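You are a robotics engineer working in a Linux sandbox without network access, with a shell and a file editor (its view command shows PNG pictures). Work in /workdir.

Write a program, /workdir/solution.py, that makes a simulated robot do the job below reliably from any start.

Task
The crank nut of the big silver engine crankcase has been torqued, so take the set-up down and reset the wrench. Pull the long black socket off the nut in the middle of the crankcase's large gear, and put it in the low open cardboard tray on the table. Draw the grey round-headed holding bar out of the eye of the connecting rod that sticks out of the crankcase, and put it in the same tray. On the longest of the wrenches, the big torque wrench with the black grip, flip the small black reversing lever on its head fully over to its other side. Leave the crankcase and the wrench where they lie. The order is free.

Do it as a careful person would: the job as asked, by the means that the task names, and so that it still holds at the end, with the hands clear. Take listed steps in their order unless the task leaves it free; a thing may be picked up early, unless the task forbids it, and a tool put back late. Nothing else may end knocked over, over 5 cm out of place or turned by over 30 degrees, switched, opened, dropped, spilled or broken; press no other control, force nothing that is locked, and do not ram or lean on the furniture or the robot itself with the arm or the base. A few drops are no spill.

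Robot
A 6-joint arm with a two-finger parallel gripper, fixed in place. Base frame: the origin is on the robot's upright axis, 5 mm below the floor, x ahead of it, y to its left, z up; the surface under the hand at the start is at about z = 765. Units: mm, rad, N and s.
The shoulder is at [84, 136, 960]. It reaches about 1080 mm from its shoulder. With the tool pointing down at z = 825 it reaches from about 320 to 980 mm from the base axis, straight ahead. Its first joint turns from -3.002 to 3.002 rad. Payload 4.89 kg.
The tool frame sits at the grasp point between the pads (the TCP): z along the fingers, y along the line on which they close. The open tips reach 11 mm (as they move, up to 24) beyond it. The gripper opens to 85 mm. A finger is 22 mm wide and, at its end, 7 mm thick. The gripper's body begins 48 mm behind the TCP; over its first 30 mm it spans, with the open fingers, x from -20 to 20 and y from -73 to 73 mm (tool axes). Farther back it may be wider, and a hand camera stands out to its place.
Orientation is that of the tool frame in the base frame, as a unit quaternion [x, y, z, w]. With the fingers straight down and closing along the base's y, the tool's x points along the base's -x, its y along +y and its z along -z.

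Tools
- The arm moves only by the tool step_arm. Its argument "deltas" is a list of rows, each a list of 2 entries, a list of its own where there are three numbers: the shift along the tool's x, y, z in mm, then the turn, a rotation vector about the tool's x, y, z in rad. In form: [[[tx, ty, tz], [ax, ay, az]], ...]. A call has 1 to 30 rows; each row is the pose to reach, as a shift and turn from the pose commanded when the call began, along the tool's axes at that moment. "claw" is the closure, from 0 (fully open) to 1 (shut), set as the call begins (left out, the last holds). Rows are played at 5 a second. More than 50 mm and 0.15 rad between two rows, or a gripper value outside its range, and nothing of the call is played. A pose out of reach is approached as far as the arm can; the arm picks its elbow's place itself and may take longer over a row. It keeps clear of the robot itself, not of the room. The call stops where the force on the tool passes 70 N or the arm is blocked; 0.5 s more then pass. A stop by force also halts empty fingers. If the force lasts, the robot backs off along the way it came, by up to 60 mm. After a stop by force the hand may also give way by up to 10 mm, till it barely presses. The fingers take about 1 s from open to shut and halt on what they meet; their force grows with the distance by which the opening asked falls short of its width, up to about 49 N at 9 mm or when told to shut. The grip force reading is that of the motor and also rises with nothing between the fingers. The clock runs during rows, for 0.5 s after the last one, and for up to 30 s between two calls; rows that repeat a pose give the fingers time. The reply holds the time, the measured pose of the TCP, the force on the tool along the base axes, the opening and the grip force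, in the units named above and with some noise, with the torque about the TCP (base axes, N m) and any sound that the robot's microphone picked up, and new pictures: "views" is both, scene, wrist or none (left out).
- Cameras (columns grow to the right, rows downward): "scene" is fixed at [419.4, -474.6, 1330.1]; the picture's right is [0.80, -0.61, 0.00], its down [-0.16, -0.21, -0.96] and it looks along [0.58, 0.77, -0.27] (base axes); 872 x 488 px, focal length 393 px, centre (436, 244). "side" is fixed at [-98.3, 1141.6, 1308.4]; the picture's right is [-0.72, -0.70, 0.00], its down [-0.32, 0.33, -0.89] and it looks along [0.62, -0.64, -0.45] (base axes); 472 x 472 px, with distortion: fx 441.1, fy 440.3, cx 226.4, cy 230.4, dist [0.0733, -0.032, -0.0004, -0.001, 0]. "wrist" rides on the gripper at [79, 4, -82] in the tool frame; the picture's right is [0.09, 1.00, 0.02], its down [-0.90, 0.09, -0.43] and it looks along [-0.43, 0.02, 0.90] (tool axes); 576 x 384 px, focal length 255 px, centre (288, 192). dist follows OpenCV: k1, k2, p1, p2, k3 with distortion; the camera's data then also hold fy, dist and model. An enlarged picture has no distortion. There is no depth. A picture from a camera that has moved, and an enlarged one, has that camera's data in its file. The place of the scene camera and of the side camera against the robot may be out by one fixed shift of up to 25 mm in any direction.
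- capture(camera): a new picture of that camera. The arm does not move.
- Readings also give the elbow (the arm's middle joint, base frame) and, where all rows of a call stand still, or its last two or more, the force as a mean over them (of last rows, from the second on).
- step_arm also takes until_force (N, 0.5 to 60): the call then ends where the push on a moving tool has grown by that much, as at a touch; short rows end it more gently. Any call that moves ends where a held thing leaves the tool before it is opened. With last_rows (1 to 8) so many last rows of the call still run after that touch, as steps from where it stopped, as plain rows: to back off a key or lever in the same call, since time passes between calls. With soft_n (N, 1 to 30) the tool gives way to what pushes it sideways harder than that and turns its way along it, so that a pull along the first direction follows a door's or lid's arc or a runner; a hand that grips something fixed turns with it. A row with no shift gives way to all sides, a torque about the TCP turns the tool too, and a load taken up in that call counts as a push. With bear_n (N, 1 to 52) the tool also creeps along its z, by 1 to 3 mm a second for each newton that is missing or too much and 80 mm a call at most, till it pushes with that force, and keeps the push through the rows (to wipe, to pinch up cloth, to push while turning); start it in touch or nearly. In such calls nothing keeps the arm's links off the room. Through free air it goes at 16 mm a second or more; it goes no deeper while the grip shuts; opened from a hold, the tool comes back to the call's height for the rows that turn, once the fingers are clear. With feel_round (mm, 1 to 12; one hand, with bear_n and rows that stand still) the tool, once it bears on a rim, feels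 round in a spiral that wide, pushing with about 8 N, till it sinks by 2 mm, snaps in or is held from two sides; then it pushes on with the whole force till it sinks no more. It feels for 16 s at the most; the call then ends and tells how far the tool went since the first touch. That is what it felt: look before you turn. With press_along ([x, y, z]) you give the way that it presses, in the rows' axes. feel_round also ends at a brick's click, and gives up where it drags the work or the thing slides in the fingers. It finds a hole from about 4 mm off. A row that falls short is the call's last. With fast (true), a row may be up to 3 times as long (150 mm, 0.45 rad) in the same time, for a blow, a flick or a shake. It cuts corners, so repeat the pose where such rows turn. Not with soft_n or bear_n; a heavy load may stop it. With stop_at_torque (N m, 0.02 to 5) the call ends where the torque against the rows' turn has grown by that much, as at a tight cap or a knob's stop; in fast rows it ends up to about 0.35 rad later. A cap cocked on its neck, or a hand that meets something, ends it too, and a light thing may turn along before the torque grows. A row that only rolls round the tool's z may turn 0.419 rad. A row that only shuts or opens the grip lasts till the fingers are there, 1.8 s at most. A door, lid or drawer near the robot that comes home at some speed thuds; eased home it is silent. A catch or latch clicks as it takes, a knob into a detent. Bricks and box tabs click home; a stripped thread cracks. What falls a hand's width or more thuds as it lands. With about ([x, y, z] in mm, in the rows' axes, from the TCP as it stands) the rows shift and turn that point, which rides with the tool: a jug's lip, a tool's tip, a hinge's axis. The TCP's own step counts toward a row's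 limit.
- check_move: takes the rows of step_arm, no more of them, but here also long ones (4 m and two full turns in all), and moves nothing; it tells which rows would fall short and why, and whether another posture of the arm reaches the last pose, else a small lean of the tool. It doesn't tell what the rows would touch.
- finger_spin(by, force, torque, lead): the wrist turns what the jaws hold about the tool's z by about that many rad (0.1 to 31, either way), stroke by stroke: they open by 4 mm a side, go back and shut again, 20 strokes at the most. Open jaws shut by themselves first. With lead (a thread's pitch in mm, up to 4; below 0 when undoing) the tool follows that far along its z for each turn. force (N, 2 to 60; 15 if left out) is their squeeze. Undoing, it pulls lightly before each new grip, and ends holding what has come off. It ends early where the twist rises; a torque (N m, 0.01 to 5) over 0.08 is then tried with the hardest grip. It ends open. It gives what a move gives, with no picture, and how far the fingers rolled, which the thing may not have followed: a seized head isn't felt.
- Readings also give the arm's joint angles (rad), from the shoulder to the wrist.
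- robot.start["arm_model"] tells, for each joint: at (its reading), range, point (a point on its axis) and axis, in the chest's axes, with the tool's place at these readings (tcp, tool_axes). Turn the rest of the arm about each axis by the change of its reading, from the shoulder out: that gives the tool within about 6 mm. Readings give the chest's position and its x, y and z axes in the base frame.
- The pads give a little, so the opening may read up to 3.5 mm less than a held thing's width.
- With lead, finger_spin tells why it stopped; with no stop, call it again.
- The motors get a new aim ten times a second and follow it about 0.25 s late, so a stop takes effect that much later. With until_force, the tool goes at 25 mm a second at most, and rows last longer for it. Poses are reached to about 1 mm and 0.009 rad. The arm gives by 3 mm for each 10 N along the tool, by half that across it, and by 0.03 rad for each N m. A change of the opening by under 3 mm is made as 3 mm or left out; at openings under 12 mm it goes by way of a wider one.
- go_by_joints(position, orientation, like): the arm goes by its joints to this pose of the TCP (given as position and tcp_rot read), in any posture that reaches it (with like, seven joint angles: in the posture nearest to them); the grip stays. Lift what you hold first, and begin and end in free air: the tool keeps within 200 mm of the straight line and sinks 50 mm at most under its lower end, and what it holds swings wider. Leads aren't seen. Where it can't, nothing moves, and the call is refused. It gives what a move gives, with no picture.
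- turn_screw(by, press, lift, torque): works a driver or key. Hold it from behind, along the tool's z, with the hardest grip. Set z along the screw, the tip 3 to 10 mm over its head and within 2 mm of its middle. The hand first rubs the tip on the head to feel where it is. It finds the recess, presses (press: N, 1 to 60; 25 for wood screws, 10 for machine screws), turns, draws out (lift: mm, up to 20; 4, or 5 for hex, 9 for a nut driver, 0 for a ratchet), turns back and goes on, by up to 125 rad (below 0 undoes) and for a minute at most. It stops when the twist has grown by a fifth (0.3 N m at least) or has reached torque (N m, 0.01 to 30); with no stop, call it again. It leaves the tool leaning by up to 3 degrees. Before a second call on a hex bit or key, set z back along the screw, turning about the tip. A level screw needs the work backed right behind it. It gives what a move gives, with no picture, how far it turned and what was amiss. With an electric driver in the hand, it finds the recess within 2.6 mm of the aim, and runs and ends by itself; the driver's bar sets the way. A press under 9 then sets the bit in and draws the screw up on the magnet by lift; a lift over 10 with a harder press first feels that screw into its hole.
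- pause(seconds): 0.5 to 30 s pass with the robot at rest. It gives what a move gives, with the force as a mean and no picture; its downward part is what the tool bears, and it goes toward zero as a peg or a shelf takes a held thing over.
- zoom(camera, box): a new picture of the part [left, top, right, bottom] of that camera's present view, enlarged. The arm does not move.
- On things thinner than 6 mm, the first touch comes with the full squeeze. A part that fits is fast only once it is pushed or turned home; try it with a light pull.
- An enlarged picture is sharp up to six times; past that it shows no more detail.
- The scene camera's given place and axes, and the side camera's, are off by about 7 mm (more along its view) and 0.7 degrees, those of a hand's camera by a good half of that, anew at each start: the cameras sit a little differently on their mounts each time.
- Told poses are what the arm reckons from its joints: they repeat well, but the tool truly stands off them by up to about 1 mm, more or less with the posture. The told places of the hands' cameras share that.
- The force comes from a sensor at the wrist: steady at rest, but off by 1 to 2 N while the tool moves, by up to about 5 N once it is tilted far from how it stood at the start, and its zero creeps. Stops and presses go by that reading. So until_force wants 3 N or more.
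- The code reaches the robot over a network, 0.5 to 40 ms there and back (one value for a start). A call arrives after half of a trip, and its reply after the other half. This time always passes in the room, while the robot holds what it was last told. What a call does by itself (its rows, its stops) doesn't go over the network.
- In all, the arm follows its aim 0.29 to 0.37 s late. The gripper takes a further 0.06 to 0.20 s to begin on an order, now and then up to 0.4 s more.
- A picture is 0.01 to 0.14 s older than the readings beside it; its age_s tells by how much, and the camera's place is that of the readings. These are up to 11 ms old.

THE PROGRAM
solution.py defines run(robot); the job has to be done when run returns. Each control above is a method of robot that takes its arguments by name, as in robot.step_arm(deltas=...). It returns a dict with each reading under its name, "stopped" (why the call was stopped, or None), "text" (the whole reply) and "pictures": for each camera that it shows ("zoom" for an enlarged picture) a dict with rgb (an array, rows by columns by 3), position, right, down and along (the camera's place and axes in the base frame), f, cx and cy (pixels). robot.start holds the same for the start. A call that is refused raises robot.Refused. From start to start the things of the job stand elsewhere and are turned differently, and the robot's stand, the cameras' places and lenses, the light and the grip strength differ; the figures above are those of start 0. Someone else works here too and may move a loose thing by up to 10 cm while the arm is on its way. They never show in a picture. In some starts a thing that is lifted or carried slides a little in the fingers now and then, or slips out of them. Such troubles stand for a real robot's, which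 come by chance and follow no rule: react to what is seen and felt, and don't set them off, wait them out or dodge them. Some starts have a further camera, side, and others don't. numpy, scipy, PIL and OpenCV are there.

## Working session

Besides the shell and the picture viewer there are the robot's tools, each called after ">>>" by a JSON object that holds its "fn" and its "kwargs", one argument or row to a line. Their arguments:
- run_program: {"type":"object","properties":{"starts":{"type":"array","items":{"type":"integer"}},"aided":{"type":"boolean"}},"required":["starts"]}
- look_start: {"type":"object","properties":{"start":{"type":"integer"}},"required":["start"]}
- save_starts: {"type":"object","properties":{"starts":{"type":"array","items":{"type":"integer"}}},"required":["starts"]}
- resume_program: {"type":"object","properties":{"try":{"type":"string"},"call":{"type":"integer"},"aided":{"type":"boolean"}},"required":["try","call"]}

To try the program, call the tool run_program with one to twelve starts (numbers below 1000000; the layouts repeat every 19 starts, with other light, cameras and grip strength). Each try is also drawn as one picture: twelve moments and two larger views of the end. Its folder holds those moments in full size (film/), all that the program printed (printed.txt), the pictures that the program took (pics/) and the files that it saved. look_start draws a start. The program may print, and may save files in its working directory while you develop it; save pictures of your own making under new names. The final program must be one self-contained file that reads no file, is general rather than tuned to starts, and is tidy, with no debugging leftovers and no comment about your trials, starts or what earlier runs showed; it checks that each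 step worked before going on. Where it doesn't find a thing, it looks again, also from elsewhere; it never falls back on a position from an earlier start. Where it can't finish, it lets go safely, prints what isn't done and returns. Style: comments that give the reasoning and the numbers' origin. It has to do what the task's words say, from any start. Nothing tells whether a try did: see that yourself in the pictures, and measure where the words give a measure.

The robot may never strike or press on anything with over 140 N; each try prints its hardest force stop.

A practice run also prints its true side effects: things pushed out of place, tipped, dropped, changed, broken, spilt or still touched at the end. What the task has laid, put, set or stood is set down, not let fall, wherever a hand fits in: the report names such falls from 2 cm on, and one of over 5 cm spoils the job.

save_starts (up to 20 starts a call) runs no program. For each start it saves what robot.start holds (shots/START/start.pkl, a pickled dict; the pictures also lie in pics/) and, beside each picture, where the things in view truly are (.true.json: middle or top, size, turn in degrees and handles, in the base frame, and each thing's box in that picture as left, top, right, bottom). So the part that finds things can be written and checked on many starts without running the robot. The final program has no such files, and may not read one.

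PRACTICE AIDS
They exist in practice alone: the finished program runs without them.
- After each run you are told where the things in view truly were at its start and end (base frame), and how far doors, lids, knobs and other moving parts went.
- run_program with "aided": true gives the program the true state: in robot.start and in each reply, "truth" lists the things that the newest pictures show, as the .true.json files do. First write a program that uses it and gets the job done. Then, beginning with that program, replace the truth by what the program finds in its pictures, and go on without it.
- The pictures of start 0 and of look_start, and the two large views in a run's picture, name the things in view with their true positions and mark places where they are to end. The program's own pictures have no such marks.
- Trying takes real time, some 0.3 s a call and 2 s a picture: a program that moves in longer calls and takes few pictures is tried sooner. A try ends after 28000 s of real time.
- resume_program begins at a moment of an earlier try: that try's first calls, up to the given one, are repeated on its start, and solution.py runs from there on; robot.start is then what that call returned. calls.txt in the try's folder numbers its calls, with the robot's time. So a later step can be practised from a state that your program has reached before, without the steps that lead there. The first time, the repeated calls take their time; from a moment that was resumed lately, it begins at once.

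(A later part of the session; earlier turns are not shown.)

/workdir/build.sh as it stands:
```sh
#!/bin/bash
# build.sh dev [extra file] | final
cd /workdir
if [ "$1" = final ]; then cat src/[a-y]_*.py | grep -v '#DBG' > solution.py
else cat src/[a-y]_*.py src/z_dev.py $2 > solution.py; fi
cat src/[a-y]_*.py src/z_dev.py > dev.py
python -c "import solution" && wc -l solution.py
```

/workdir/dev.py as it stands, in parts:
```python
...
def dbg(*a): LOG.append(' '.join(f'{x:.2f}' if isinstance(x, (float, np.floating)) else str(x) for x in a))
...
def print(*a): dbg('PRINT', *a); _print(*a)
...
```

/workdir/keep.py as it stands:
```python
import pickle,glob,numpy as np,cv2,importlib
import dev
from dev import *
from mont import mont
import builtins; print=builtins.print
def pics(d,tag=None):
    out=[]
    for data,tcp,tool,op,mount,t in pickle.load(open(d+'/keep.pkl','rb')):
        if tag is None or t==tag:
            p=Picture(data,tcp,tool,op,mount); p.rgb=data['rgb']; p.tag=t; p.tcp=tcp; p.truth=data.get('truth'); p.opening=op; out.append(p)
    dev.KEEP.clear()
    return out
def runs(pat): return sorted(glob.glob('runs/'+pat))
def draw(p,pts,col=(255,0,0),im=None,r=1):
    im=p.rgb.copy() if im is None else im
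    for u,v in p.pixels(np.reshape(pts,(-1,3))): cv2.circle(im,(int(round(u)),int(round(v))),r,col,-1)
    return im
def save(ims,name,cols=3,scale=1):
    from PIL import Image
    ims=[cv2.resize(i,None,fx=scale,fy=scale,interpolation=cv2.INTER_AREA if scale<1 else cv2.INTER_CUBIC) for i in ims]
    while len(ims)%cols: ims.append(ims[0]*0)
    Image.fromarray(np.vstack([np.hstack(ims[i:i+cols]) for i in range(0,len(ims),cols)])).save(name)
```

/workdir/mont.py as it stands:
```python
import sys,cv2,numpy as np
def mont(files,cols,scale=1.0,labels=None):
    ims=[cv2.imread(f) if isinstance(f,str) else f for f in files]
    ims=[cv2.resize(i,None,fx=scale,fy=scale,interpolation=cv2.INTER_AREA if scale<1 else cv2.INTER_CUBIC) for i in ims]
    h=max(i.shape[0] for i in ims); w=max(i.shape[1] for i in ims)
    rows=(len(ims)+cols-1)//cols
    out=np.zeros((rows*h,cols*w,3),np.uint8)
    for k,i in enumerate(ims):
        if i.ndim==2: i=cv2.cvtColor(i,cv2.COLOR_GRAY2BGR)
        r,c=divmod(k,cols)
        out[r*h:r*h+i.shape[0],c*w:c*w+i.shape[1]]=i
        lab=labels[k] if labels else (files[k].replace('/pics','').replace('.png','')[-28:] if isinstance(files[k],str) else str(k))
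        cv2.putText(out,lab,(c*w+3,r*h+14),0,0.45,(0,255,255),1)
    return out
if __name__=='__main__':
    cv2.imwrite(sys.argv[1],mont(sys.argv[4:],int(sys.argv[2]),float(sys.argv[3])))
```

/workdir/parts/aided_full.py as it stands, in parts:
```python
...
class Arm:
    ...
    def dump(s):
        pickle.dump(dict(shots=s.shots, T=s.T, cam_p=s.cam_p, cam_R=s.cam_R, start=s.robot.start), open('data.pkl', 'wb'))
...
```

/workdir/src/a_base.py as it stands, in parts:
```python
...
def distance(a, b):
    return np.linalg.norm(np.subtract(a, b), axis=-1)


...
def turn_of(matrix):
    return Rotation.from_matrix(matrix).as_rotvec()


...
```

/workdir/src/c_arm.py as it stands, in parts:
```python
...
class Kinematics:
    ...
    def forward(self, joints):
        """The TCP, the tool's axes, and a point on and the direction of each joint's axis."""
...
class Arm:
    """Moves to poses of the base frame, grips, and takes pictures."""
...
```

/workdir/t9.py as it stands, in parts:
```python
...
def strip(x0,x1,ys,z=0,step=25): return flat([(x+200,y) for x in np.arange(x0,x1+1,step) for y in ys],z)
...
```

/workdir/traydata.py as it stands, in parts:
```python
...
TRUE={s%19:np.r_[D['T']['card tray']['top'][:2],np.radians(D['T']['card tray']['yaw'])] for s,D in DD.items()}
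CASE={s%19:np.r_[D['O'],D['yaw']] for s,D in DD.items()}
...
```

```bash
cd /workdir && cat src/b_parts.py; cat drop.py; cat t41.py; ls runs | tail -30
```

```text
# --------------------------------------------------------------------------------- the parts
# All sizes are the parts' own, in their own frames, measured in straightened close pictures.

# Crankcase. Its origin is where the crank's axis (z) meets the gasket face; y runs along the
# casting's long arm. Lying on its back, it holds that face at this slope and height.
CASE_SLOPE = turn([0, -0.464, 0])
CASE_HEIGHT = 156.5
BOLT_HOLES = np.array([(-102.6, -15.7, 0.0), (-76.4, -71.7, -0.4), (52.4, -48.4, 0.8),
                       (59.5, 14.1, -0.7), (62.1, 74.9, 0.6), (12.2, 63.3, 0.2),
                       (-51.7, 57.3, -0.2), (-107.4, 76.8, 0.6), (-109.8, 45.2, 0.7)])
BOLT_HOLE = Edges(ring(2.4, 16))
ALL_BOLT_HOLES = Edges(joined(*[ring(2.4, 8, hole) for hole in BOLT_HOLES]))


def crankcase_sketch():
    """A bright gasket line round a dark gear and a black socket, and the bright long arm."""
    gasket, out = outline(flat([(-113, 40), (-107, 0), (-87, -62), (-72, -80), (-50, -72),
                                (-30, -65), (30, -56), (53, -48), (59, 14), (71, 34), (71, 60),
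                                (60, 74), (35, 73), (10, 61), (-60, 54), (-106, 61)]), 14)
    patches = [(gasket, 1), (gasket - 10 * out, 0.35), ((gasket + 14 * out)[gasket[:, 0] < -70], 0.3),
               (circle(44, 14), 0.4), (circle(28, 6), 0.4), (np.outer(range(0, 90, 12), UP), 0),
               (flat([(-57, -43), (-75, -30), (-70, -10), (66, -25), (70, 0)]), 0.8),
               (grid((-65, -15), range(100, 300, 35), -40), 0.85),
               (grid((-125, 50), range(120, 260, 35), -40), 0.35)]
    return Sketch(BLUE, *[(points @ CASE_SLOPE.T, shade) for points, shade in patches])


CRANKCASE = crankcase_sketch()

# Socket: 78 long and 33 to 36 thick; its top is a dark disc with a black square hole.
SOCKET_LENGTH, SOCKET_WIDTH = 78, 35
SOCKET_SEAT = np.array([-2.0, 0.0, 87.0])           # its top while on the nut, crankcase frame
SOCKET_TOP = AllOf(Edges(ring(16.5, 32)), Sketch(GREY, (circle(4, 8), 0), (circle(12, 12), 1)))

# Holding bar: 117 long, with a head 40 across and 21 thick that has a 12 mm hole in a recess.
BAR_HEAD_WIDTH = 21
BAR_SEAT = np.array([5.5, -93.5, 12.9])             # its head while in the rod's eye, crankcase frame
BAR_AXIS = unit([-4.6, 1.2, 38])                    # the eye's axis
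BAR_FACING = unit([0.06, -1, -0.04])                # the normal of the head's flat side
BAR_HOLE = Edges(ring(6, 20, (0, 0, 9)))


def bar_solids(across, droop):
    """Head, shoulder and pin; x counts from the shoulder's middle, and the head's axis runs across."""
    head, half = np.array([-34, 0, 0]), np.multiply(across, 10)
    solids = (cylinder(20, head - half, head + half), cylinder(9, (-20, 0, 0), (15, 0, 0)),
              cylinder(7, (5, 0, 0), (62, 0, 0)))
    return [solid @ turn([0, droop, 0]).T for solid in solids]


# Loose, the socket stands or lies, and the bar lies with its head on edge or flat. Both are less
# brown than wood and card; the socket is also darker, the bar lighter.
SOCKET, BAR = "socket", "holding bar"
SOCKET_COLOUR, BAR_COLOUR = (2, 0, -1.3), (1.5, 0, -2)
ALL_ROUND = np.arange(24) * TAU / 24
STANDING = Rest([cylinder(16.5, -39 * UP, 39 * UP)], SOCKET_COLOUR, 39, SOCKET_WIDTH, ALL_ROUND[:1])
RESTS = {SOCKET: [STANDING,
                  Rest([cylinder(16.5, (-39, 0, 0), (39, 0, 0))], SOCKET_COLOUR, 16.5, SOCKET_WIDTH, ALL_ROUND[:12])],
         BAR: [Rest(bar_solids((0, 1, 0), 0.135), BAR_COLOUR, 15.5, 18, ALL_ROUND),
               Rest(bar_solids(UP, 0), BAR_COLOUR, 10.5, 18, ALL_ROUND)]}
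Sighting = namedtuple("Sighting", "score pose rest")

# Tray: origin on the table under its middle. Its size varies by a few percent.
TRAY_HALF, TRAY_RIM, TRAY_FLOOR = np.array([88.5, 108.5]), 50, 4


def tray_sides(z, spacing):
    corners = flat(TRAY_HALF * [(-1, -1), (1, -1), (1, 1), (-1, 1), (-1, -1)], z)
    return [outline(corners[i:i + 2], spacing, closed=False) for i in range(4)]


def tray_shift(a, b):
    """About how far the tray's walls lie apart in two poses."""
    return distance(a[:2], b[:2]) + TRAY_HALF[0] * abs(wrap(a[3] - b[3], np.pi))


def tray_edges(spacing):
    """Rim and foot of each wall. A lit wall can be lighter than the table, but the floor is dark."""
    walls = []
    for rim, foot in zip(tray_sides(TRAY_RIM, spacing), tray_sides(TRAY_FLOOR, 2 * spacing)):
        points, normals = joined(rim, (foot[0] - foot[1], foot[1]))
        walls.append(Edges((points, normals), points[:, 2] < TRAY_RIM, RED))
    return AllOf(*walls)


TRAY_HOLLOW = Hollow(grid(np.linspace(-72, 72, 6), np.linspace(-92, 92, 7), TRAY_RIM),
                     np.vstack([rim + 14 * out for rim, out in tray_sides(TRAY_RIM, 36)]))
TRAY_WALLS = AllOf(*[Sketch(RED, (rim - 45 * out, 0), (rim - 12 * out, 0.2), (rim + 12 * out, 1),
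                            (rim + 35 * out, 1)) for rim, out in tray_sides(TRAY_RIM, 36)])
TRAY = AllOf(TRAY_WALLS, TRAY_HOLLOW)
TRAY_EDGES_ROUGH, TRAY_EDGES = tray_edges(25), tray_edges(10)

# Big torque wrench: 484 long, twice as much as any other. In the overview its origin is the
# middle of the shaft and x runs towards the head: a dark shaft and a thicker black grip.
WRENCH_HEIGHT = 14
WRENCH_TO_LEVER = np.array([200.0, 0.0, 10.0])
SHAFT, HANDLE, BEHIND = range(-130, 141, 30), (-225, -190, -157), (-275, -250)
WRENCH = AllOf(
    *[Sketch(BROWN, (grid([*SHAFT, 170, 200, 225], [5 * side]), 0), (grid(SHAFT, [22 * side]), 1),
             (grid(HANDLE, [9 * side]), 0), (grid(HANDLE, [29 * side]), 1), (grid(BEHIND, [8 * side]), 1))
      for side in (-1, 1)],
    Sketch(RED, (grid(HANDLE, (-8, 8)), 0), (grid(HANDLE, (-30, 30)), 1), (grid(BEHIND, (-8, 8)), 1),
           (grid((-135, -90), (-1, 1)), 1)))

# Its head: origin on the face at the lever's pivot, x towards the square drive.
HEAD_RIM = outline(np.vstack([(-14, -12.7, 0),
                              [(24.5, 0, 0) + 23.4 * heading(a) for a in np.linspace(-1.85, 1.85, 12)],
                              (-14, 12.7, 0)]), 6, closed=False)
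SCREWS = (10, 13, 0), (10, -13, 0)
HEAD_ROUGH = AllOf(
    Sketch(GREY, (circle(4, 8, (25, 0, 12)), 0), (circle(15, 10, (25, 0, 0)), 1)),
    Sketch(GREY, (grid((-1, -3), (-1, 1)), 0), (flat([(6, -4), (6, 4), (0, -9), (0, 9)]), 1)),
    Edges(joined(*[ring(2.9, 6, screw) for screw in SCREWS])))
HEAD = AllOf(*[Edges(ring(2.9, 12, screw)) for screw in SCREWS], Edges(HEAD_RIM, False),
             Edges(outline(flat([(18.7, -6.3), (31.3, -6.3), (31.3, 6.3), (18.7, 6.3)], 14), 3.15), False))

# The lever: x from its pivot to its tip. Its stops are 25 degrees to either side of the shaft.
LEVER = Edges(outline(flat([(-2.5, -2), (4, -3.7), (16, -1.9), (16, 1.9), (4, 3.7), (-2.5, 2)], 3.5), 1.5))
LEVER_STOP = np.radians(25)


# deliberate drops: which part and when follows from the start's lens data (a hash), for practice
_take = Job.take
STATE = {}
def scenario(spy):
    return int(abs(spy.start['position'][0] * 7 + spy.start['pictures']['wrist']['f'] * 1000 + spy.start['pictures']['wrist']['position'][0] * 10)) 
def slip(arm):
    r = arm.robot.r
    z = [[[0, 0, 0], [0, 0, 0]]]
    r.step_arm(deltas=z * 6, claw=1 - (arm.opening + 14) / 85)
    arm.note(r.step_arm(deltas=z * 6, claw=1.0))
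    dbg('DROPPED at', arm.tcp, arm.opening)
PLAN = {}   # part -> where
def take(self, grasp):
    arm = self.arm; part = grasp.part
    if not STATE:
        k = scenario(arm.robot); STATE['k'] = k
        PLAN[SOCKET] = WHERE[k % len(WHERE)]; PLAN[BAR] = WHERE[k // 7 % len(WHERE)]; _print('PLAN', PLAN)
    where = PLAN.pop(part, None)
    if where is None: return _take(self, grasp)
    if isinstance(where, int):
        line = arm.line
        def cut(tcp, tool=None, step=30, **o):
            if o.get('until_force') == 55:
                del arm.line
                line(arm.tcp + grasp.way_out * where, step=5, **o); slip(arm)
            return line(tcp, tool, step, **o)
        arm.line = cut
        return _take(self, grasp)
    _take(self, grasp)
    spot, tool = self.choose_spot()
    goal = self.bench.overhead(spot - self.ahead * 60, tool)
    if where == 'tray': self.bench.go_over(spot - self.ahead * 60 + UP * 230, tool)
    else: arm.travel(arm.tcp + (goal - arm.tcp) * where, tool)
    slip(arm)
Job.take = take
Job.flip_lever = lambda self: None
WHERE = [25, 50, 90, 140, 0.4, 0.7, 'tray']
from keep import *
rows=[]
for f in glob.glob('shots/*/start.pkl'):
    s=int(f.split('/')[1]); S=pickle.load(open(f,'rb')); K=Kinematics(S); w=S['pictures']['wrist']; R=Rotation.from_quat(S['tcp_rot']).as_matrix()
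    rows.append((s%19,s,np.array(S['position']).round(),K.at,round(w['f']),((np.array(w['position'])-S['position'])@R).round(),np.array(w['along'])@R))
for r in sorted(rows,key=lambda r:r[:2]):
    if r[0] in(2,5,10): print(*r)
J=np.array([r[3] for r in rows]); print(len(rows),J.min(0),J.max(0)); print(K.limits)
for i in (2,4,5,6): J=np.array([r[i] for r in rows]); print(J.min(0),J.max(0))
011_start117
012_start118
012_start119
012_start120
012_start121
012_start122
012_start123
013_start112
013_start114
013_start115
013_start117
013_start124
013_start125
014_start112
014_start114
014_start125
014_start126
014_start127
015_start125
015_start127
015_start128
015_start129
016_start128
016_start130
016_start131
016_start132
016_start133
016_start134
016_start135
016_start136
```

```bash
cd /workdir && python t41.py 2>&1 | tail -32; cat runs/016_start135/log.txt | head -20; ls runs/016_start135 runs/016_start135/film shots/135/pics
```

```text
2 2 [ 119. -548. 1132.] [-1.71  0.1   1.49  1.59  1.57 -1.71] 282 [ 79.  -5. -79.] [-0.4  -0.01  0.92]
2 21 [ 532. -179. 1193.] [-0.63 -0.01  1.45  1.45  1.57 -0.63] 278 [ 80.  -0. -77.] [-0.39 -0.    0.92]
2 135 [-126. -766. 1092.] [-1.98  0.75  0.66  1.41  1.57 -1.98] 266 [ 82.  -4. -84.] [-0.47  0.01  0.88]
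2 154 [ 492. -348. 1147.] [-0.92  0.11  1.44  1.55  1.57 -0.92] 256 [ 79.  -0. -80.] [-0.39  0.06  0.92]
2 173 [ 166. -444. 1206.] [-1.63 -0.12  1.52  1.4   1.57 -1.63] 269 [ 86.   1. -80.] [-0.47  0.03  0.88]
5 5 [ 526. -230. 1109.] [-0.72  0.03  1.63  1.66  1.57 -0.72] 267 [ 79.  -0. -82.] [-0.35 -0.04  0.93]
5 138 [ 213. -427. 1142.] [-1.53 -0.14  1.7   1.56  1.57 -1.53] 252 [ 84.   5. -82.] [-0.36 -0.03  0.93]
10 10 [ 272. -494. 1154.] [-1.42  0.07  1.47  1.54  1.57 -1.42] 229 [ 78.  -4. -79.] [-0.36  0.03  0.93]
10 143 [ 274. -401. 1123.] [-1.38 -0.13  1.75  1.61  1.57 -1.38] 270 [ 83.  -5. -83.] [-0.44  0.03  0.9 ]
10 999999 [ 558.  124. 1158.] [-0.02  0.01  1.52  1.53  1.57 -0.02] 248 [ 85.  -3. -77.] [-0.48  0.04  0.88]
51 [-1.98 -0.33  0.66  1.34  1.57 -1.98] [1.52 0.75 1.88 1.66 1.57 1.52]
[[-2.97  2.97]
 [-1.66  1.95]
 [ 0.03  2.86]
 [-1.15  4.76]
 [-2.97  2.97]
 [-3.05  3.05]]
[-126. -766. 1092.] [ 596.  561. 1222.]
226 283
[ 76.  -6. -84.] [ 87.   6. -77.]
[-0.51 -0.07  0.86] [-0.35  0.06  0.94]
   TRUE deep socket [245.0, -770.0, 964.0] 160.00 152
   TRUE crank holding bar [141.0, -765.0, 902.0] 156.00 34
aim lean 0.00 [-0.24 -0.97  0.  ]
  #1 t=1.3 n=19 {} [-122.3, -733.3, 1135.4] F [-1.3, 0.4, -1.1] w 85.30 g 0.10 ["out of reach, approached as far as the arm can: row 3 (row 3: the arm would meet the robot's body; short by 14.0 mm and 0.07 rad)"]
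Traceback (most recent call last):
  File "solution.py", line 1185, in run
    try: _run(Spy(robot))
         ~~~~^^^^^^^^^^^^
  File "solution.py", line 1192, in _run
    b.find_crankcase(); b.find_tray(); true = b.tray; b.find_head(); head = b.head
    ~~~~~~~~~~~~~~~~^^
  File "solution.py", line 696, in find_crankcase
    self.search("crankcase", CRANKCASE, CASE_HEIGHT, 12, np.arange(36) * TAU / 36,
    ~~~~~~~~~~~^^^^^^^^^^^^^^^^^^^^^^^^^^^^^^^^^^^^^^^^^^^^^^^^^^^^^^^^^^^^^^^^^^^
  File "solution.py", line 681, in search
    for picture in self.overviews():
                   ~~~~~~~~~~~~~~^^
  File "solution.py", line 675, in overviews
runs/016_start135:
calls.txt
film
film.png
keep.pkl
log.txt
pics
printed.txt
solution.py

runs/016_start135/film:
00_0s.png
01_0s.png
02_0s.png
03_0s.png
04_0s.png
05_0s.png
06_1s.png
07_1s.png
08_1s.png
09_1s.png
10_1s.png
11_1s.png

shots/135/pics:
000_scene.json
000_scene.png
000_scene.true.json
000_side.json
000_side.png
000_side.true.json
000_wrist.json
000_wrist.png
000_wrist.true.json
```

View /workdir/shots/135/pics/000_side.png

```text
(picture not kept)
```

View /workdir/start0/pics/000_side.png

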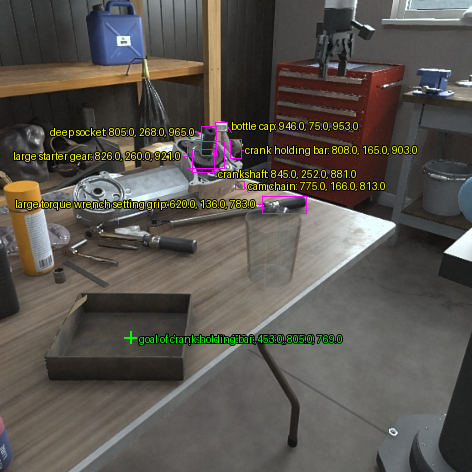

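```bash
cd /workdir && cat > mast.py <<'EOF'
def _run(robot):
    arm = Arm(robot); K = arm.model
    for j2, j3 in ((-0.9, 2.2), (-0.6, 2.0), (-0.4, 1.5), (-0.2, 1.4), (0, 1.3), (0.2, 1.1), (0.4, 0.9), (0.6, 0.7), (0.8, 0.6)):
        for sense in (-1, 1):
            rows = []
            js = np.r_[0, np.linspace(1.1, 2.5, 29)] * sense
            for j1 in js:
                tcp, tool = K.forward(np.array([j1, j2, j3, j2 + j3, 1.571, 0]))[:2]
                rows.append([((tcp - arm.tcp) @ arm.tool).tolist(), turn_of(arm.tool.T @ tool).tolist()])
            try:
                r = robot.r.check_move(deltas=rows)
                dbg('j2', j2, 'sense', sense, tcp, {k: v for k, v in r.items() if k != 'text'}, r['text'][:700])
            except robot.Refused as e: dbg('refused', j2, sense, e)
    dbg(js)
EOF
./build.sh dev mast.py
```

```text
1202 solution.py
```

>>> {"fn": "run_program", "kwargs": {
  "starts": [0]
}}

```text
start 0: the program ran to its end; ended at 0 s after 18 calls; force stops 0; side effects: none; picture: runs/018_start0/film.png
truly, at the start (base frame, mm): deep socket middle [805.0, 268.0, 965.0], turned -105.0 degrees; card tray top [453.0, 805.0, 769.0], turned 134.0 degrees; crank holding bar middle [808.0, 165.0, 903.0], turned -109.0 degrees; large torque wrench setting grip middle [620.0, 136.0, 783.0], turned to 0.0 degrees (shut 0.0, open 270.0); connecting rod middle [818.0, 197.0, 882.0], turned to -12.3 degrees (shut 0.0, open 360.0); large starter gear middle [826.0, 260.0, 921.0], turned to 0.0 degrees (shut 0.0, open 360.0); cam chain middle [775.0, 166.0, 813.0], turned to -3.1 degrees (shut -100.0, open 100.0); chain tensioner guide middle [872.0, 115.0, 879.0], turned to -0.0 degrees (shut 0.0, open 12.0);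 cam chain middle [796.0, 165.0, 823.0], turned to -5.5 degrees (shut -100.0, open 100.0); cam chain middle [821.0, 163.0, 834.0], turned to 1.4 degrees (shut -100.0, open 100.0); bottle cap middle [946.0, 75.0, 953.0], turned -83.0 degrees; cam chain middle [847.0, 162.0, 847.0], turned to -1.5 degrees (shut -100.0, open 100.0); crankshaft middle [845.0, 252.0, 881.0], turned to -0.2 degrees (shut 0.0, open 360.0)
truly, at the end (base frame, mm): deep socket middle [805.0, 268.0, 965.0], turned -105.0 degrees; card tray top [453.0, 805.0, 769.0], turned 134.0 degrees; crank holding bar middle [808.0, 165.0, 903.0], turned -109.0 degrees; large torque wrench setting grip middle [620.0, 136.0, 783.0], turned to 0.0 degrees (shut 0.0, open 270.0); connecting rod middle [818.0, 197.0, 882.0], turned to -12.3 degrees (shut 0.0, open 360.0); large starter gear middle [826.0, 260.0, 921.0], turned to 0.0 degrees (shut 0.0, open 360.0); cam chain middle [775.0, 166.0, 813.0], turned to -3.1 degrees (shut -100.0, open 100.0); chain tensioner guide middle [872.0, 115.0, 879.0], turned to -0.0 degrees (shut 0.0, open 12.0); cam chain middle [796.0, 165.0, 823.0], turned to -5.5 degrees (shut -100.0, open 100.0); cam chain middle [821.0, 163.0, 834.0], turned to 1.4 degrees (shut -100.0, open 100.0); bottle cap middle [946.0, 75.0, 953.0], turned -83.0 degrees; cam chain middle [847.0, 162.0, 847.0], turned to -1.5 degrees (shut -100.0, open 100.0); crankshaft middle [845.0, 252.0, 881.0], turned to -0.2 degrees (shut 0.0, open 360.0)
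truly, parts that move: large torque wrench setting grip turns from 0 (shut) to 270 (open) degrees: 0 at the start, 0 to 0 on the way, 0 at the end; connecting rod turns from 0 (shut) to 360 (open) degrees: -12.3 at the start, -12.3 to -12.3 on the way, -12.3 at the end; large starter gear turns from 0 (shut) to 360 (open) degrees: 0 at the start, 0 to 0 on the way, 0 at the end; cam chain turns from -100 (shut) to 100 (open) degrees: -3.1 at the start, -3.1 to -3.1 on the way, -3.1 at the end; chain tensioner guide turns from 0 (shut) to 12 (open) degrees: -0 at the start, -0 to -0 on the way, -0 at the end; cam chain turns from -100 (shut) to 100 (open) degrees: -5.5 at the start, -5.5 to -5.5 on the way, -5.5 at the end; cam chain turns from -100 (shut) to 100 (open) degrees: 1.4 at the start, 1.4 to 1.4 on the way, 1.4 at the end; cam chain turns from -100 (shut) to 100 (open) degrees: -1.5 at the start, -1.5 to -1.5 on the way, -1.5 at the end
```

```bash
cd /workdir && grep -v TRUE runs/018_start0/log.txt | cut -c1-330
```

```text
j2 -0.90 sense -1 [  24.09 -193.83 1086.86] {'stopped': None, 'every row is in reach': '', 'pictures': {}} every row is in reach
j2 -0.90 sense 1 [-136.22  -20.57 1086.86] {'stopped': None, 'would fall short': "row 2, 3, 4, 5, 6, 7, 8, 9, 10, 11, 12, 13, 14, 15, 16, 17, 18, 19, 20, 21, 22, 23, 24, 25, 26, 27, 28, 29, 30 (row 2: the arm would meet the robot's body; short by 73.0 mm and 0.401 rad; no clear posture reaches the last pose from here; it does wi
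j2 -0.60 sense -1 [ -57.24 -254.59 1135.22] {'stopped': None, 'would fall short': "row 21, 22, 23, 24, 25, 26, 27, 28, 29, 30 (row 21: the arm would meet the robot's body; short by 8.0 mm and 0.035 rad; no clear posture reaches the last pose from here)", 'pictures': {}} would fall short: row 21, 22, 23, 24, 25, 26, 27, 28, 29, 3
j2 -0.60 sense 1 [-217.55   40.18 1135.22] {'stopped': None, 'would fall short': "row 2, 3, 4, 5, 6, 7, 8, 9, 10, 11, 12, 13, 14, 15, 16, 17, 18, 19, 20, 21, 22, 23, 24, 25, 26, 27, 28, 29, 30 (row 2: the arm would meet the robot's body; short by 142.0 mm and 0.541 rad; another posture of the arm reaches the last pose)", 'pictur
j2 -0.40 sense -1 [ -87.3  -277.05 1287.09] {'stopped': None, 'would fall short': "row 7, 8, 9, 10, 11, 12, 13, 14, 15, 16, 17, 18, 19, 20, 21, 22, 23, 24, 25, 26, 27, 28, 29, 30 (row 7: the arm would meet the robot's body; short by 16.0 mm and 0.052 rad; no clear posture reaches the last pose from here; it does with the tool tu
j2 -0.40 sense 1 [-247.62   62.64 1287.09] {'stopped': None, 'would fall short': "row 2, 3, 4, 5, 6, 7, 8, 9, 10, 11, 12, 13, 14, 15, 16, 17, 18, 19, 20, 21, 22, 23, 24, 25, 26, 27, 28, 29, 30 (row 2: the arm would meet the robot's body; short by 147.0 mm and 0.506 rad; another posture of the arm reaches the last pose)", 'pictur
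j2 -0.20 sense -1 [-165.07 -335.14 1276.4 ] {'stopped': None, 'would fall short': "row 10, 11, 12, 13, 14, 15, 16, 17, 18, 19, 20, 21, 22, 23, 24, 25, 26, 27, 28, 29, 30 (row 10: the arm would meet the robot's body; short by 13.0 mm and 0.035 rad; no clear posture reaches the last pose from here; it does with the tool turned by 
j2 -0.20 sense 1 [-325.39  120.73 1276.4 ] {'stopped': None, 'would fall short': "row 2, 3, 4, 5, 6, 7, 8, 9, 10, 11, 12, 13, 14, 15, 16, 17, 18, 19, 20, 21, 22, 23, 24, 25, 26, 27, 28, 29, 30 (row 2: the arm would meet the robot's body; short by 128.0 mm and 0.332 rad; another posture of the arm reaches the last pose)", 'pictur
j2 0 sense -1 [-242.61 -393.07 1247.69] {'stopped': None, 'would fall short': "row 21, 22, 23, 24, 25, 26, 27, 28, 29, 30 (row 21: the arm would meet the robot's body; short by 16.0 mm and 0.035 rad; another posture of the arm reaches the last pose)", 'pictures': {}} would fall short: row 21, 22, 23, 24, 25, 26, 27, 28, 29, 30 (
j2 0 sense 1 [-402.93  178.66 1247.69] {'stopped': None, 'would fall short': "row 21, 22, 23, 24, 25, 26, 27, 28, 29, 30 (row 21: the arm would meet the robot's body; short by 22.0 mm and 0.052 rad; another posture of the arm reaches the last pose)", 'pictures': {}} would fall short: row 21, 22, 23, 24, 25, 26, 27, 28, 29, 30 (r
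j2 0.20 sense -1 [-310.26 -443.61 1239.23] {'stopped': None, 'would fall short': "row 21, 22, 23, 24, 25, 26, 27, 28, 29, 30 (row 21: the arm would meet the robot's body; short by 31.0 mm and 0.052 rad; no clear posture reaches the last pose from here; it does with the tool turned by [-0.07, -0.524, 0.0] rad about the base axes)
j2 0.20 sense 1 [-470.58  229.19 1239.23] {'stopped': None, 'would fall short': "row 24, 25, 26, 27, 28, 29, 30 (row 24: the arm would meet the robot's body; short by 11.0 mm and 0.017 rad; no clear posture reaches the last pose from here; it does with the tool turned by [0.209, -0.157, 0.0] rad about the base axes)", 'pictures'
j2 0.40 sense -1 [-375.21 -492.13 1214.15] {'stopped': None, 'would fall short': "row 19, 20, 21, 22, 23, 24, 25, 26, 27, 28, 29, 30 (row 19: the arm would meet the robot's body; short by 31.0 mm and 0.052 rad; no clear posture reaches the last pose from here; it does with the tool turned by [-0.524, 0.07, 0.0] rad about the bas
j2 0.40 sense 1 [-535.53  277.71 1214.15] {'stopped': None, 'would fall short': "row 24, 25, 26, 27, 28, 29, 30 (row 24: the arm would meet the robot's body; short by 5.0 mm and 0.0 rad; no clear posture reaches the last pose from here; it does with the tool turned by [0.209, -0.157, 0.0] rad about the base axes)", 'pictures': {
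j2 0.60 sense -1 [-434.87 -536.7  1173.47] {'stopped': None, 'would fall short': "row 20, 21, 22, 23, 24, 25, 26, 27, 28, 29, 30 (row 20: the arm would meet the robot's body; short by 21.0 mm and 0.035 rad; no clear posture reaches the last pose from here)", 'pictures': {}} would fall short: row 20, 21, 22, 23, 24, 25, 26, 27, 2
j2 0.60 sense 1 [-595.2   322.28 1173.47] {'stopped': None, 'would fall short': "row 24, 25, 26, 27, 28, 29, 30 (row 24: the arm would meet the robot's body; short by 15.0 mm and 0.017 rad; no clear posture reaches the last pose from here; it does with the tool turned by [-0.035, 0.262, 0.0] rad about the base axes)", 'pictures'
j2 0.80 sense -1 [-493.74 -580.68 1080.58] {'stopped': None, 'would fall short': "row 23, 24, 25, 26, 27, 28, 29, 30 (row 23: the arm would meet the robot's body; short by 33.0 mm and 0.035 rad; no clear posture reaches the last pose from here; it does with the tool turned by [-0.419, -0.314, 0.0] rad about the base axes)", 'pic
j2 0.80 sense 1 [-654.07  366.26 1080.58] {'stopped': None, 'would fall short': "row 24, 25, 26, 27, 28, 29, 30 (row 24: the arm would meet the robot's body; short by 26.0 mm and 0.035 rad; no clear posture reaches the last pose from here; it does with the tool turned by [-0.035, 0.262, 0.0] rad about the base axes)", 'pictures'
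[0.   1.1  1.15 1.2  1.25 1.3  1.35 1.4  1.45 1.5  1.55 1.6  1.65 1.7  1.75 1.8  1.85 1.9  1.95 2.   2.05 2.1  2.15 2.2  2.25 2.3  2.35 2.4  2.45 2.5 ]
cpu 0.11
```

```bash
cd /workdir && cat > mast.py <<'EOF'
def _run(robot):
    arm = Arm(robot); K = arm.model
    for s in (0.9, 1.3, 1.7):
      for j2 in (-0.9, -0.7, -0.6, -0.5, -0.4, -0.3, -0.25, -0.2, -0.15, -0.1, -0.05, 0, 0.1, 0.3, 0.5):
        j3 = s - j2; out = []
        for sense in (-1, 1):
            rows = []
            js = np.linspace(0, 2.32, 30) * sense
            for j1 in js:
                tcp, tool = K.forward(np.array([j1, j2, j3, j2 + j3, 1.571, 0]))[:2]
                rows.append([((tcp - arm.tcp) @ arm.tool).tolist(), turn_of(arm.tool.T @ tool).tolist()])
            try:
                r = robot.r.check_move(deltas=rows)
                w = r.get('would fall short')
                out.append('free' if not w else '%.2f %s' % (js[int(w.split()[1].strip(',')) - 1], w.split(':')[1][:34]))
            except robot.Refused as e: out.append(str(e))
        dbg('sum', s, 'j2', float(j2), 'r', distance(tcp[:2], K.base[:2]), 'z', tcp[2], out)
EOF
./build.sh dev mast.py
```

```text
1205 solution.py
```

>>> {"fn": "run_program", "kwargs": {
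  "starts": [0],
  "aided": true
}}

```text
start 0: the program ran to its end; ended at 1 s after 90 calls; force stops 0; side effects: none; picture: runs/019_start0/film.png
truly, at the start (base frame, mm): deep socket middle [805.0, 268.0, 965.0], turned -105.0 degrees; card tray top [453.0, 805.0, 769.0], turned 134.0 degrees; crank holding bar middle [808.0, 165.0, 903.0], turned -109.0 degrees; large torque wrench setting grip middle [620.0, 136.0, 783.0], turned to 0.0 degrees (shut 0.0, open 270.0); connecting rod middle [818.0, 197.0, 882.0], turned to -12.3 degrees (shut 0.0, open 360.0); large starter gear middle [826.0, 260.0, 921.0], turned to 0.0 degrees (shut 0.0, open 360.0); cam chain middle [775.0, 166.0, 813.0], turned to -3.1 degrees (shut -100.0, open 100.0); chain tensioner guide middle [872.0, 115.0, 879.0], turned to -0.0 degrees (shut 0.0, open 12.0); cam chain middle [796.0, 165.0, 823.0], turned to -5.5 degrees (shut -100.0, open 100.0); cam chain middle [821.0, 163.0, 834.0], turned to 1.4 degrees (shut -100.0, open 100.0); bottle cap middle [946.0, 75.0, 953.0], turned -83.0 degrees; cam chain middle [847.0, 162.0, 847.0], turned to -1.5 degrees (shut -100.0, open 100.0); crankshaft middle [845.0, 252.0, 881.0], turned to -0.2 degrees (shut 0.0, open 360.0)
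truly, at the end (base frame, mm): deep socket middle [805.0, 268.0, 965.0], turned -105.0 degrees; card tray top [453.0, 805.0, 769.0], turned 134.0 degrees; crank holding bar middle [808.0, 165.0, 903.0], turned -109.0 degrees; large torque wrench setting grip middle [620.0, 136.0, 783.0], turned to 0.0 degrees (shut 0.0, open 270.0); connecting rod middle [818.0, 197.0, 882.0], turned to -12.3 degrees (shut 0.0, open 360.0); large starter gear middle [826.0, 260.0, 921.0], turned to 0.0 degrees (shut 0.0, open 360.0); cam chain middle [775.0, 166.0, 813.0], turned to -3.1 degrees (shut -100.0, open 100.0); chain tensioner guide middle [872.0, 115.0, 879.0], turned to -0.0 degrees (shut 0.0, open 12.0); cam chain middle [796.0, 165.0, 823.0], turned to -5.5 degrees (shut -100.0, open 100.0); cam chain middle [821.0, 163.0, 834.0], turned to 1.4 degrees (shut -100.0, open 100.0); bottle cap middle [946.0, 75.0, 953.0], turned -83.0 degrees; cam chain middle [847.0, 162.0, 847.0], turned to -1.5 degrees (shut -100.0, open 100.0); crankshaft middle [845.0, 252.0, 881.0], turned to -0.2 degrees (shut 0.0, open 360.0)
truly, parts that move: large torque wrench setting grip turns from 0 (shut) to 270 (open) degrees: 0 at the start, 0 to 0 on the way, 0 at the end; connecting rod turns from 0 (shut) to 360 (open) degrees: -12.3 at the start, -12.3 to -12.3 on the way, -12.3 at the end; large starter gear turns from 0 (shut) to 360 (open) degrees: 0 at the start, 0 to 0 on the way, 0 at the end; cam chain turns from -100 (shut) to 100 (open) degrees: -3.1 at the start, -3.1 to -3.1 on the way, -3.1 at the end; chain tensioner guide turns from 0 (shut) to 12 (open) degrees: -0 at the start, -0 to -0 on the way, -0 at the end; cam chain turns from -100 (shut) to 100 (open) degrees: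 -5.5 at the start, -5.5 to -5.5 on the way, -5.5 at the end; cam chain turns from -100 (shut) to 100 (open) degrees: 1.4 at the start, 1.4 to 1.4 on the way, 1.4 at the end; cam chain turns from -100 (shut) to 100 (open) degrees: -1.5 at the start, -1.5 to -1.5 on the way, -1.5 at the end
```

```bash
cd /workdir && grep -v TRUE runs/019_start0/log.txt | sed "s/ the arm would meet the robot's bo//g" | cut -c1-200
```

```text
sum 0.90 j2 -0.90 r 153.06 z 1225.67 ['free', "0.64 "]
sum 0.90 j2 -0.70 r 188.90 z 1286.55 ["-2.32 ", "0.56 "]
sum 0.90 j2 -0.60 r 214.10 z 1312.26 ["-1.92 ", "0.56 "]
sum 0.90 j2 -0.50 r 243.41 z 1334.47 ["-1.60 ", "0.56 "]
sum 0.90 j2 -0.40 r 276.16 z 1352.95 ["-1.44 ", "0.64 "]
sum 0.90 j2 -0.30 r 311.66 z 1367.52 ["-1.28 ", "0.88 "]
sum 0.90 j2 -0.25 r 330.24 z 1373.29 ["-1.28 ", "1.36 "]
sum 0.90 j2 -0.20 r 349.27 z 1378.03 ["-1.36 ", "1.52 "]
sum 0.90 j2 -0.15 r 368.68 z 1381.73 ["-1.44 ", "1.68 "]
sum 0.90 j2 -0.10 r 388.40 z 1384.38 ["-1.44 ", "1.84 "]
sum 0.90 j2 -0.05 r 408.36 z 1385.98 ["-1.52 ", "1.92 "]
sum 0.90 j2 0.00 r 428.48 z 1386.51 ["-1.52 ", "2.08 "]
sum 0.90 j2 0.10 r 468.97 z 1384.39 ["-1.60 ", "2.16 "]
sum 0.90 j2 0.30 r 549.19 z 1367.53 ["-2.00 ", "2.24 "]
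sum 0.90 j2 0.50 r 625.28 z 1334.49 ["-2.00 ", "2.24 "]
sum 1.30 j2 -0.90 r 197.21 z 1086.86 ['free', "0.64 "]
sum 1.30 j2 -0.70 r 243.93 z 1147.74 ['free', "0.56 "]
sum 1.30 j2 -0.60 r 272.83 z 1173.45 ["-2.16 ", "0.56 "]
sum 1.30 j2 -0.50 r 304.90 z 1195.66 ["-1.68 ", "0.56 "]
sum 1.30 j2 -0.40 r 339.68 z 1214.14 ["-1.60 ", "0.64 "]
sum 1.30 j2 -0.30 r 376.68 z 1228.71 ["-1.52 ", "0.88 "]
sum 1.30 j2 -0.25 r 395.86 z 1234.48 ["-1.52 ", "1.36 "]
sum 1.30 j2 -0.20 r 415.41 z 1239.22 ["-1.60 ", "1.52 "]
sum 1.30 j2 -0.15 r 435.27 z 1242.92 ["-1.68 ", "1.68 "]
sum 1.30 j2 -0.10 r 455.37 z 1245.57 ["-1.76 ", "1.76 "]
sum 1.30 j2 -0.05 r 475.67 z 1247.16 ["-2.08 ", "1.92 "]
sum 1.30 j2 0.00 r 496.08 z 1247.69 ["-2.08 ", "2.08 "]
sum 1.30 j2 0.10 r 537.06 z 1245.57 ["-2.08 ", "2.16 "]
sum 1.30 j2 0.30 r 617.95 z 1228.72 ["-1.92 ", "2.24 "]
sum 1.30 j2 0.50 r 694.46 z 1195.68 ["-2.00 ", "2.24 "]
sum 1.70 j2 -0.90 r 205.43 z 931.49 ['free', "0.64 "]
sum 1.70 j2 -0.70 r 253.21 z 992.37 ['free', "0.56 "]
sum 1.70 j2 -0.60 r 282.48 z 1018.08 ["-2.08 ", "0.56 "]
sum 1.70 j2 -0.50 r 314.83 z 1040.29 ["-2.00 ", "0.56 "]
sum 1.70 j2 -0.40 r 349.83 z 1058.77 ["-1.92 ", "0.64 "]
sum 1.70 j2 -0.30 r 387.00 z 1073.34 ["-1.92 ", "0.88 "]
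sum 1.70 j2 -0.25 r 406.25 z 1079.11 ["-1.92 ", "1.36 "]
sum 1.70 j2 -0.20 r 425.85 z 1083.85 ["-1.92 ", "1.52 "]
sum 1.70 j2 -0.15 r 445.76 z 1087.55 ["-2.00 ", "1.68 "]
sum 1.70 j2 -0.10 r 465.92 z 1090.20 ["-2.08 ", "1.76 "]
sum 1.70 j2 -0.05 r 486.25 z 1091.79 ["-2.08 ", "1.92 "]
sum 1.70 j2 0.00 r 506.70 z 1092.33 ["-2.08 ", "2.08 "]
sum 1.70 j2 0.10 r 547.74 z 1090.20 ["-2.08 ", "2.16 "]
sum 1.70 j2 0.30 r 628.71 z 1073.35 ["-1.92 ", "2.24 "]
sum 1.70 j2 0.50 r 705.28 z 1040.31 ["-2.00 ", "2.24 "]
cpu 0.36
```

```bash
cd /workdir
cat traydata.py | head -40; cat keep.py
```

```text
from t20 import *
from data import load
import pc,time,sys
DD=load()
TRUE={s%19:np.r_[D['T']['card tray']['top'][:2],np.radians(D['T']['card tray']['yaw'])] for s,D in DD.items()}
CASE={s%19:np.r_[D['O'],D['yaw']] for s,D in DD.items()}
def allpics(first=8):
    """(start, tag, picture, table)"""
    done=set()
    for d in runs('0*_start*')[::-1]:
        s=int(d.split('start')[1])
        if int(d[5:8])<first or s in done or not glob.glob(d+'/keep.pkl'): continue
        adj=re.findall(r'^adjust [\d.]+ \[([^\]]*)\]',open(d+'/log.txt').read(),re.M)
        if len(adj)<4: continue
        done.add(s); table=float(adj[3].split()[2])-156.5
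        yield from [(s,p.tag,p,table) for p in pics(d)[:45]]
    if first<=8:
      for s,D in DD.items():
        for tag,name in (('survey','overview'),('tray','tray'),('done','tray'),('wrench','overview')):
            for q in D['by'].get(tag,[]):
                p=Picture(q,q['tcp'],q['R'],85,pc.mount(s)); p.rgb=q['rgb']; p.opening=85; dev.KEEP.clear(); yield (s,name,p,D['table'])
def corners_of(s,table):
    t=TRUE[s%19]; return placed(flat(TRAY_HALF*[(-1,-1),(1,-1),(1,1),(-1,1),(0,0)],50),[t[0],t[1],table,t[2]])[0]
def is_true(s,q): t=TRUE[s%19]; return distance(q[:2],t[:2])<30 and abs(wrap(q[3]-t[2],np.pi))<.15
def cached():
    for s,tag,q,table in pickle.load(open('v/traypics.pkl','rb')):
        p=copy.copy(q); p.layers={}; p.log=np.log(p.rgb.astype(np.float32)+12); p.hidden=np.unpackbits(p.hidden).reshape(p.rgb.shape[:2])>0
        yield s,tag,p,table
import pickle,glob,numpy as np,cv2,importlib
import dev
from dev import *
from mont import mont
import builtins; print=builtins.print
def pics(d,tag=None):
    out=[]
    for data,tcp,tool,op,mount,t in pickle.load(open(d+'/keep.pkl','rb')):
        if tag is None or t==tag:
            p=Picture(data,tcp,tool,op,mount); p.rgb=data['rgb']; p.tag=t; p.tcp=tcp; p.truth=data.get('truth'); p.opening=op; out.append(p)
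    dev.KEEP.clear()
    return out
def runs(pat): return sorted(glob.glob('runs/'+pat))
def draw(p,pts,col=(255,0,0),im=None,r=1):
    im=p.rgb.copy() if im is None else im
    for u,v in p.pixels(np.reshape(pts,(-1,3))): cv2.circle(im,(int(round(u)),int(round(v))),r,col,-1)
    return im
def save(ims,name,cols=3,scale=1):
    from PIL import Image
    ims=[cv2.resize(i,None,fx=scale,fy=scale,interpolation=cv2.INTER_AREA if scale<1 else cv2.INTER_CUBIC) for i in ims]
    while len(ims)%cols: ims.append(ims[0]*0)
    Image.fromarray(np.vstack([np.hstack(ims[i:i+cols]) for i in range(0,len(ims),cols)])).save(name)
```

```bash
cd /workdir && cat > t42.py <<'EOF'
from traydata import *
for k in sorted(TRUE):
    t,c=TRUE[k],CASE[k]
    f=lambda p:(round(np.arctan2(p[1],p[0]-60),2),round(np.hypot(p[1],p[0]-60)))
    print(k,'tray',f(t),'case',f(c),'dist',round(distance(t[:2],c[:2])))
pickle.dump((TRUE,CASE),open('v/layouts.pkl','wb'))
EOF
python t42.py
```

```text
0 tray (1.12, 896) case (0.33, 807) dist 659
1 tray (0.79, 559) case (0.24, 793) dist 428
2 tray (-0.68, 777) case (-1.35, 808) dist 523
3 tray (0.94, 638) case (0.26, 797) dist 502
4 tray (1.09, 849) case (0.37, 791) dist 580
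5 tray (0.14, 799) case (-0.7, 838) dist 671
6 tray (0.92, 767) case (0.16, 796) dist 586
7 tray (0.91, 714) case (0.28, 808) dist 481
8 tray (1.61, 630) case (1.07, 828) dist 429
9 tray (1.04, 881) case (0.2, 758) dist 679
10 tray (0.16, 693) case (-0.59, 836) dist 572
11 tray (0.9, 916) case (0.22, 828) dist 581
12 tray (1.59, 680) case (0.82, 836) dist 587
13 tray (1.47, 581) case (0.88, 853) dist 496
14 tray (1.0, 858) case (0.11, 804) dist 723
15 tray (0.93, 825) case (0.07, 822) dist 682
16 tray (1.16, 835) case (0.35, 776) dist 635
17 tray (0.93, 690) case (0.13, 774) dist 574
18 tray (1.2, 848) case (0.31, 754) dist 692
```

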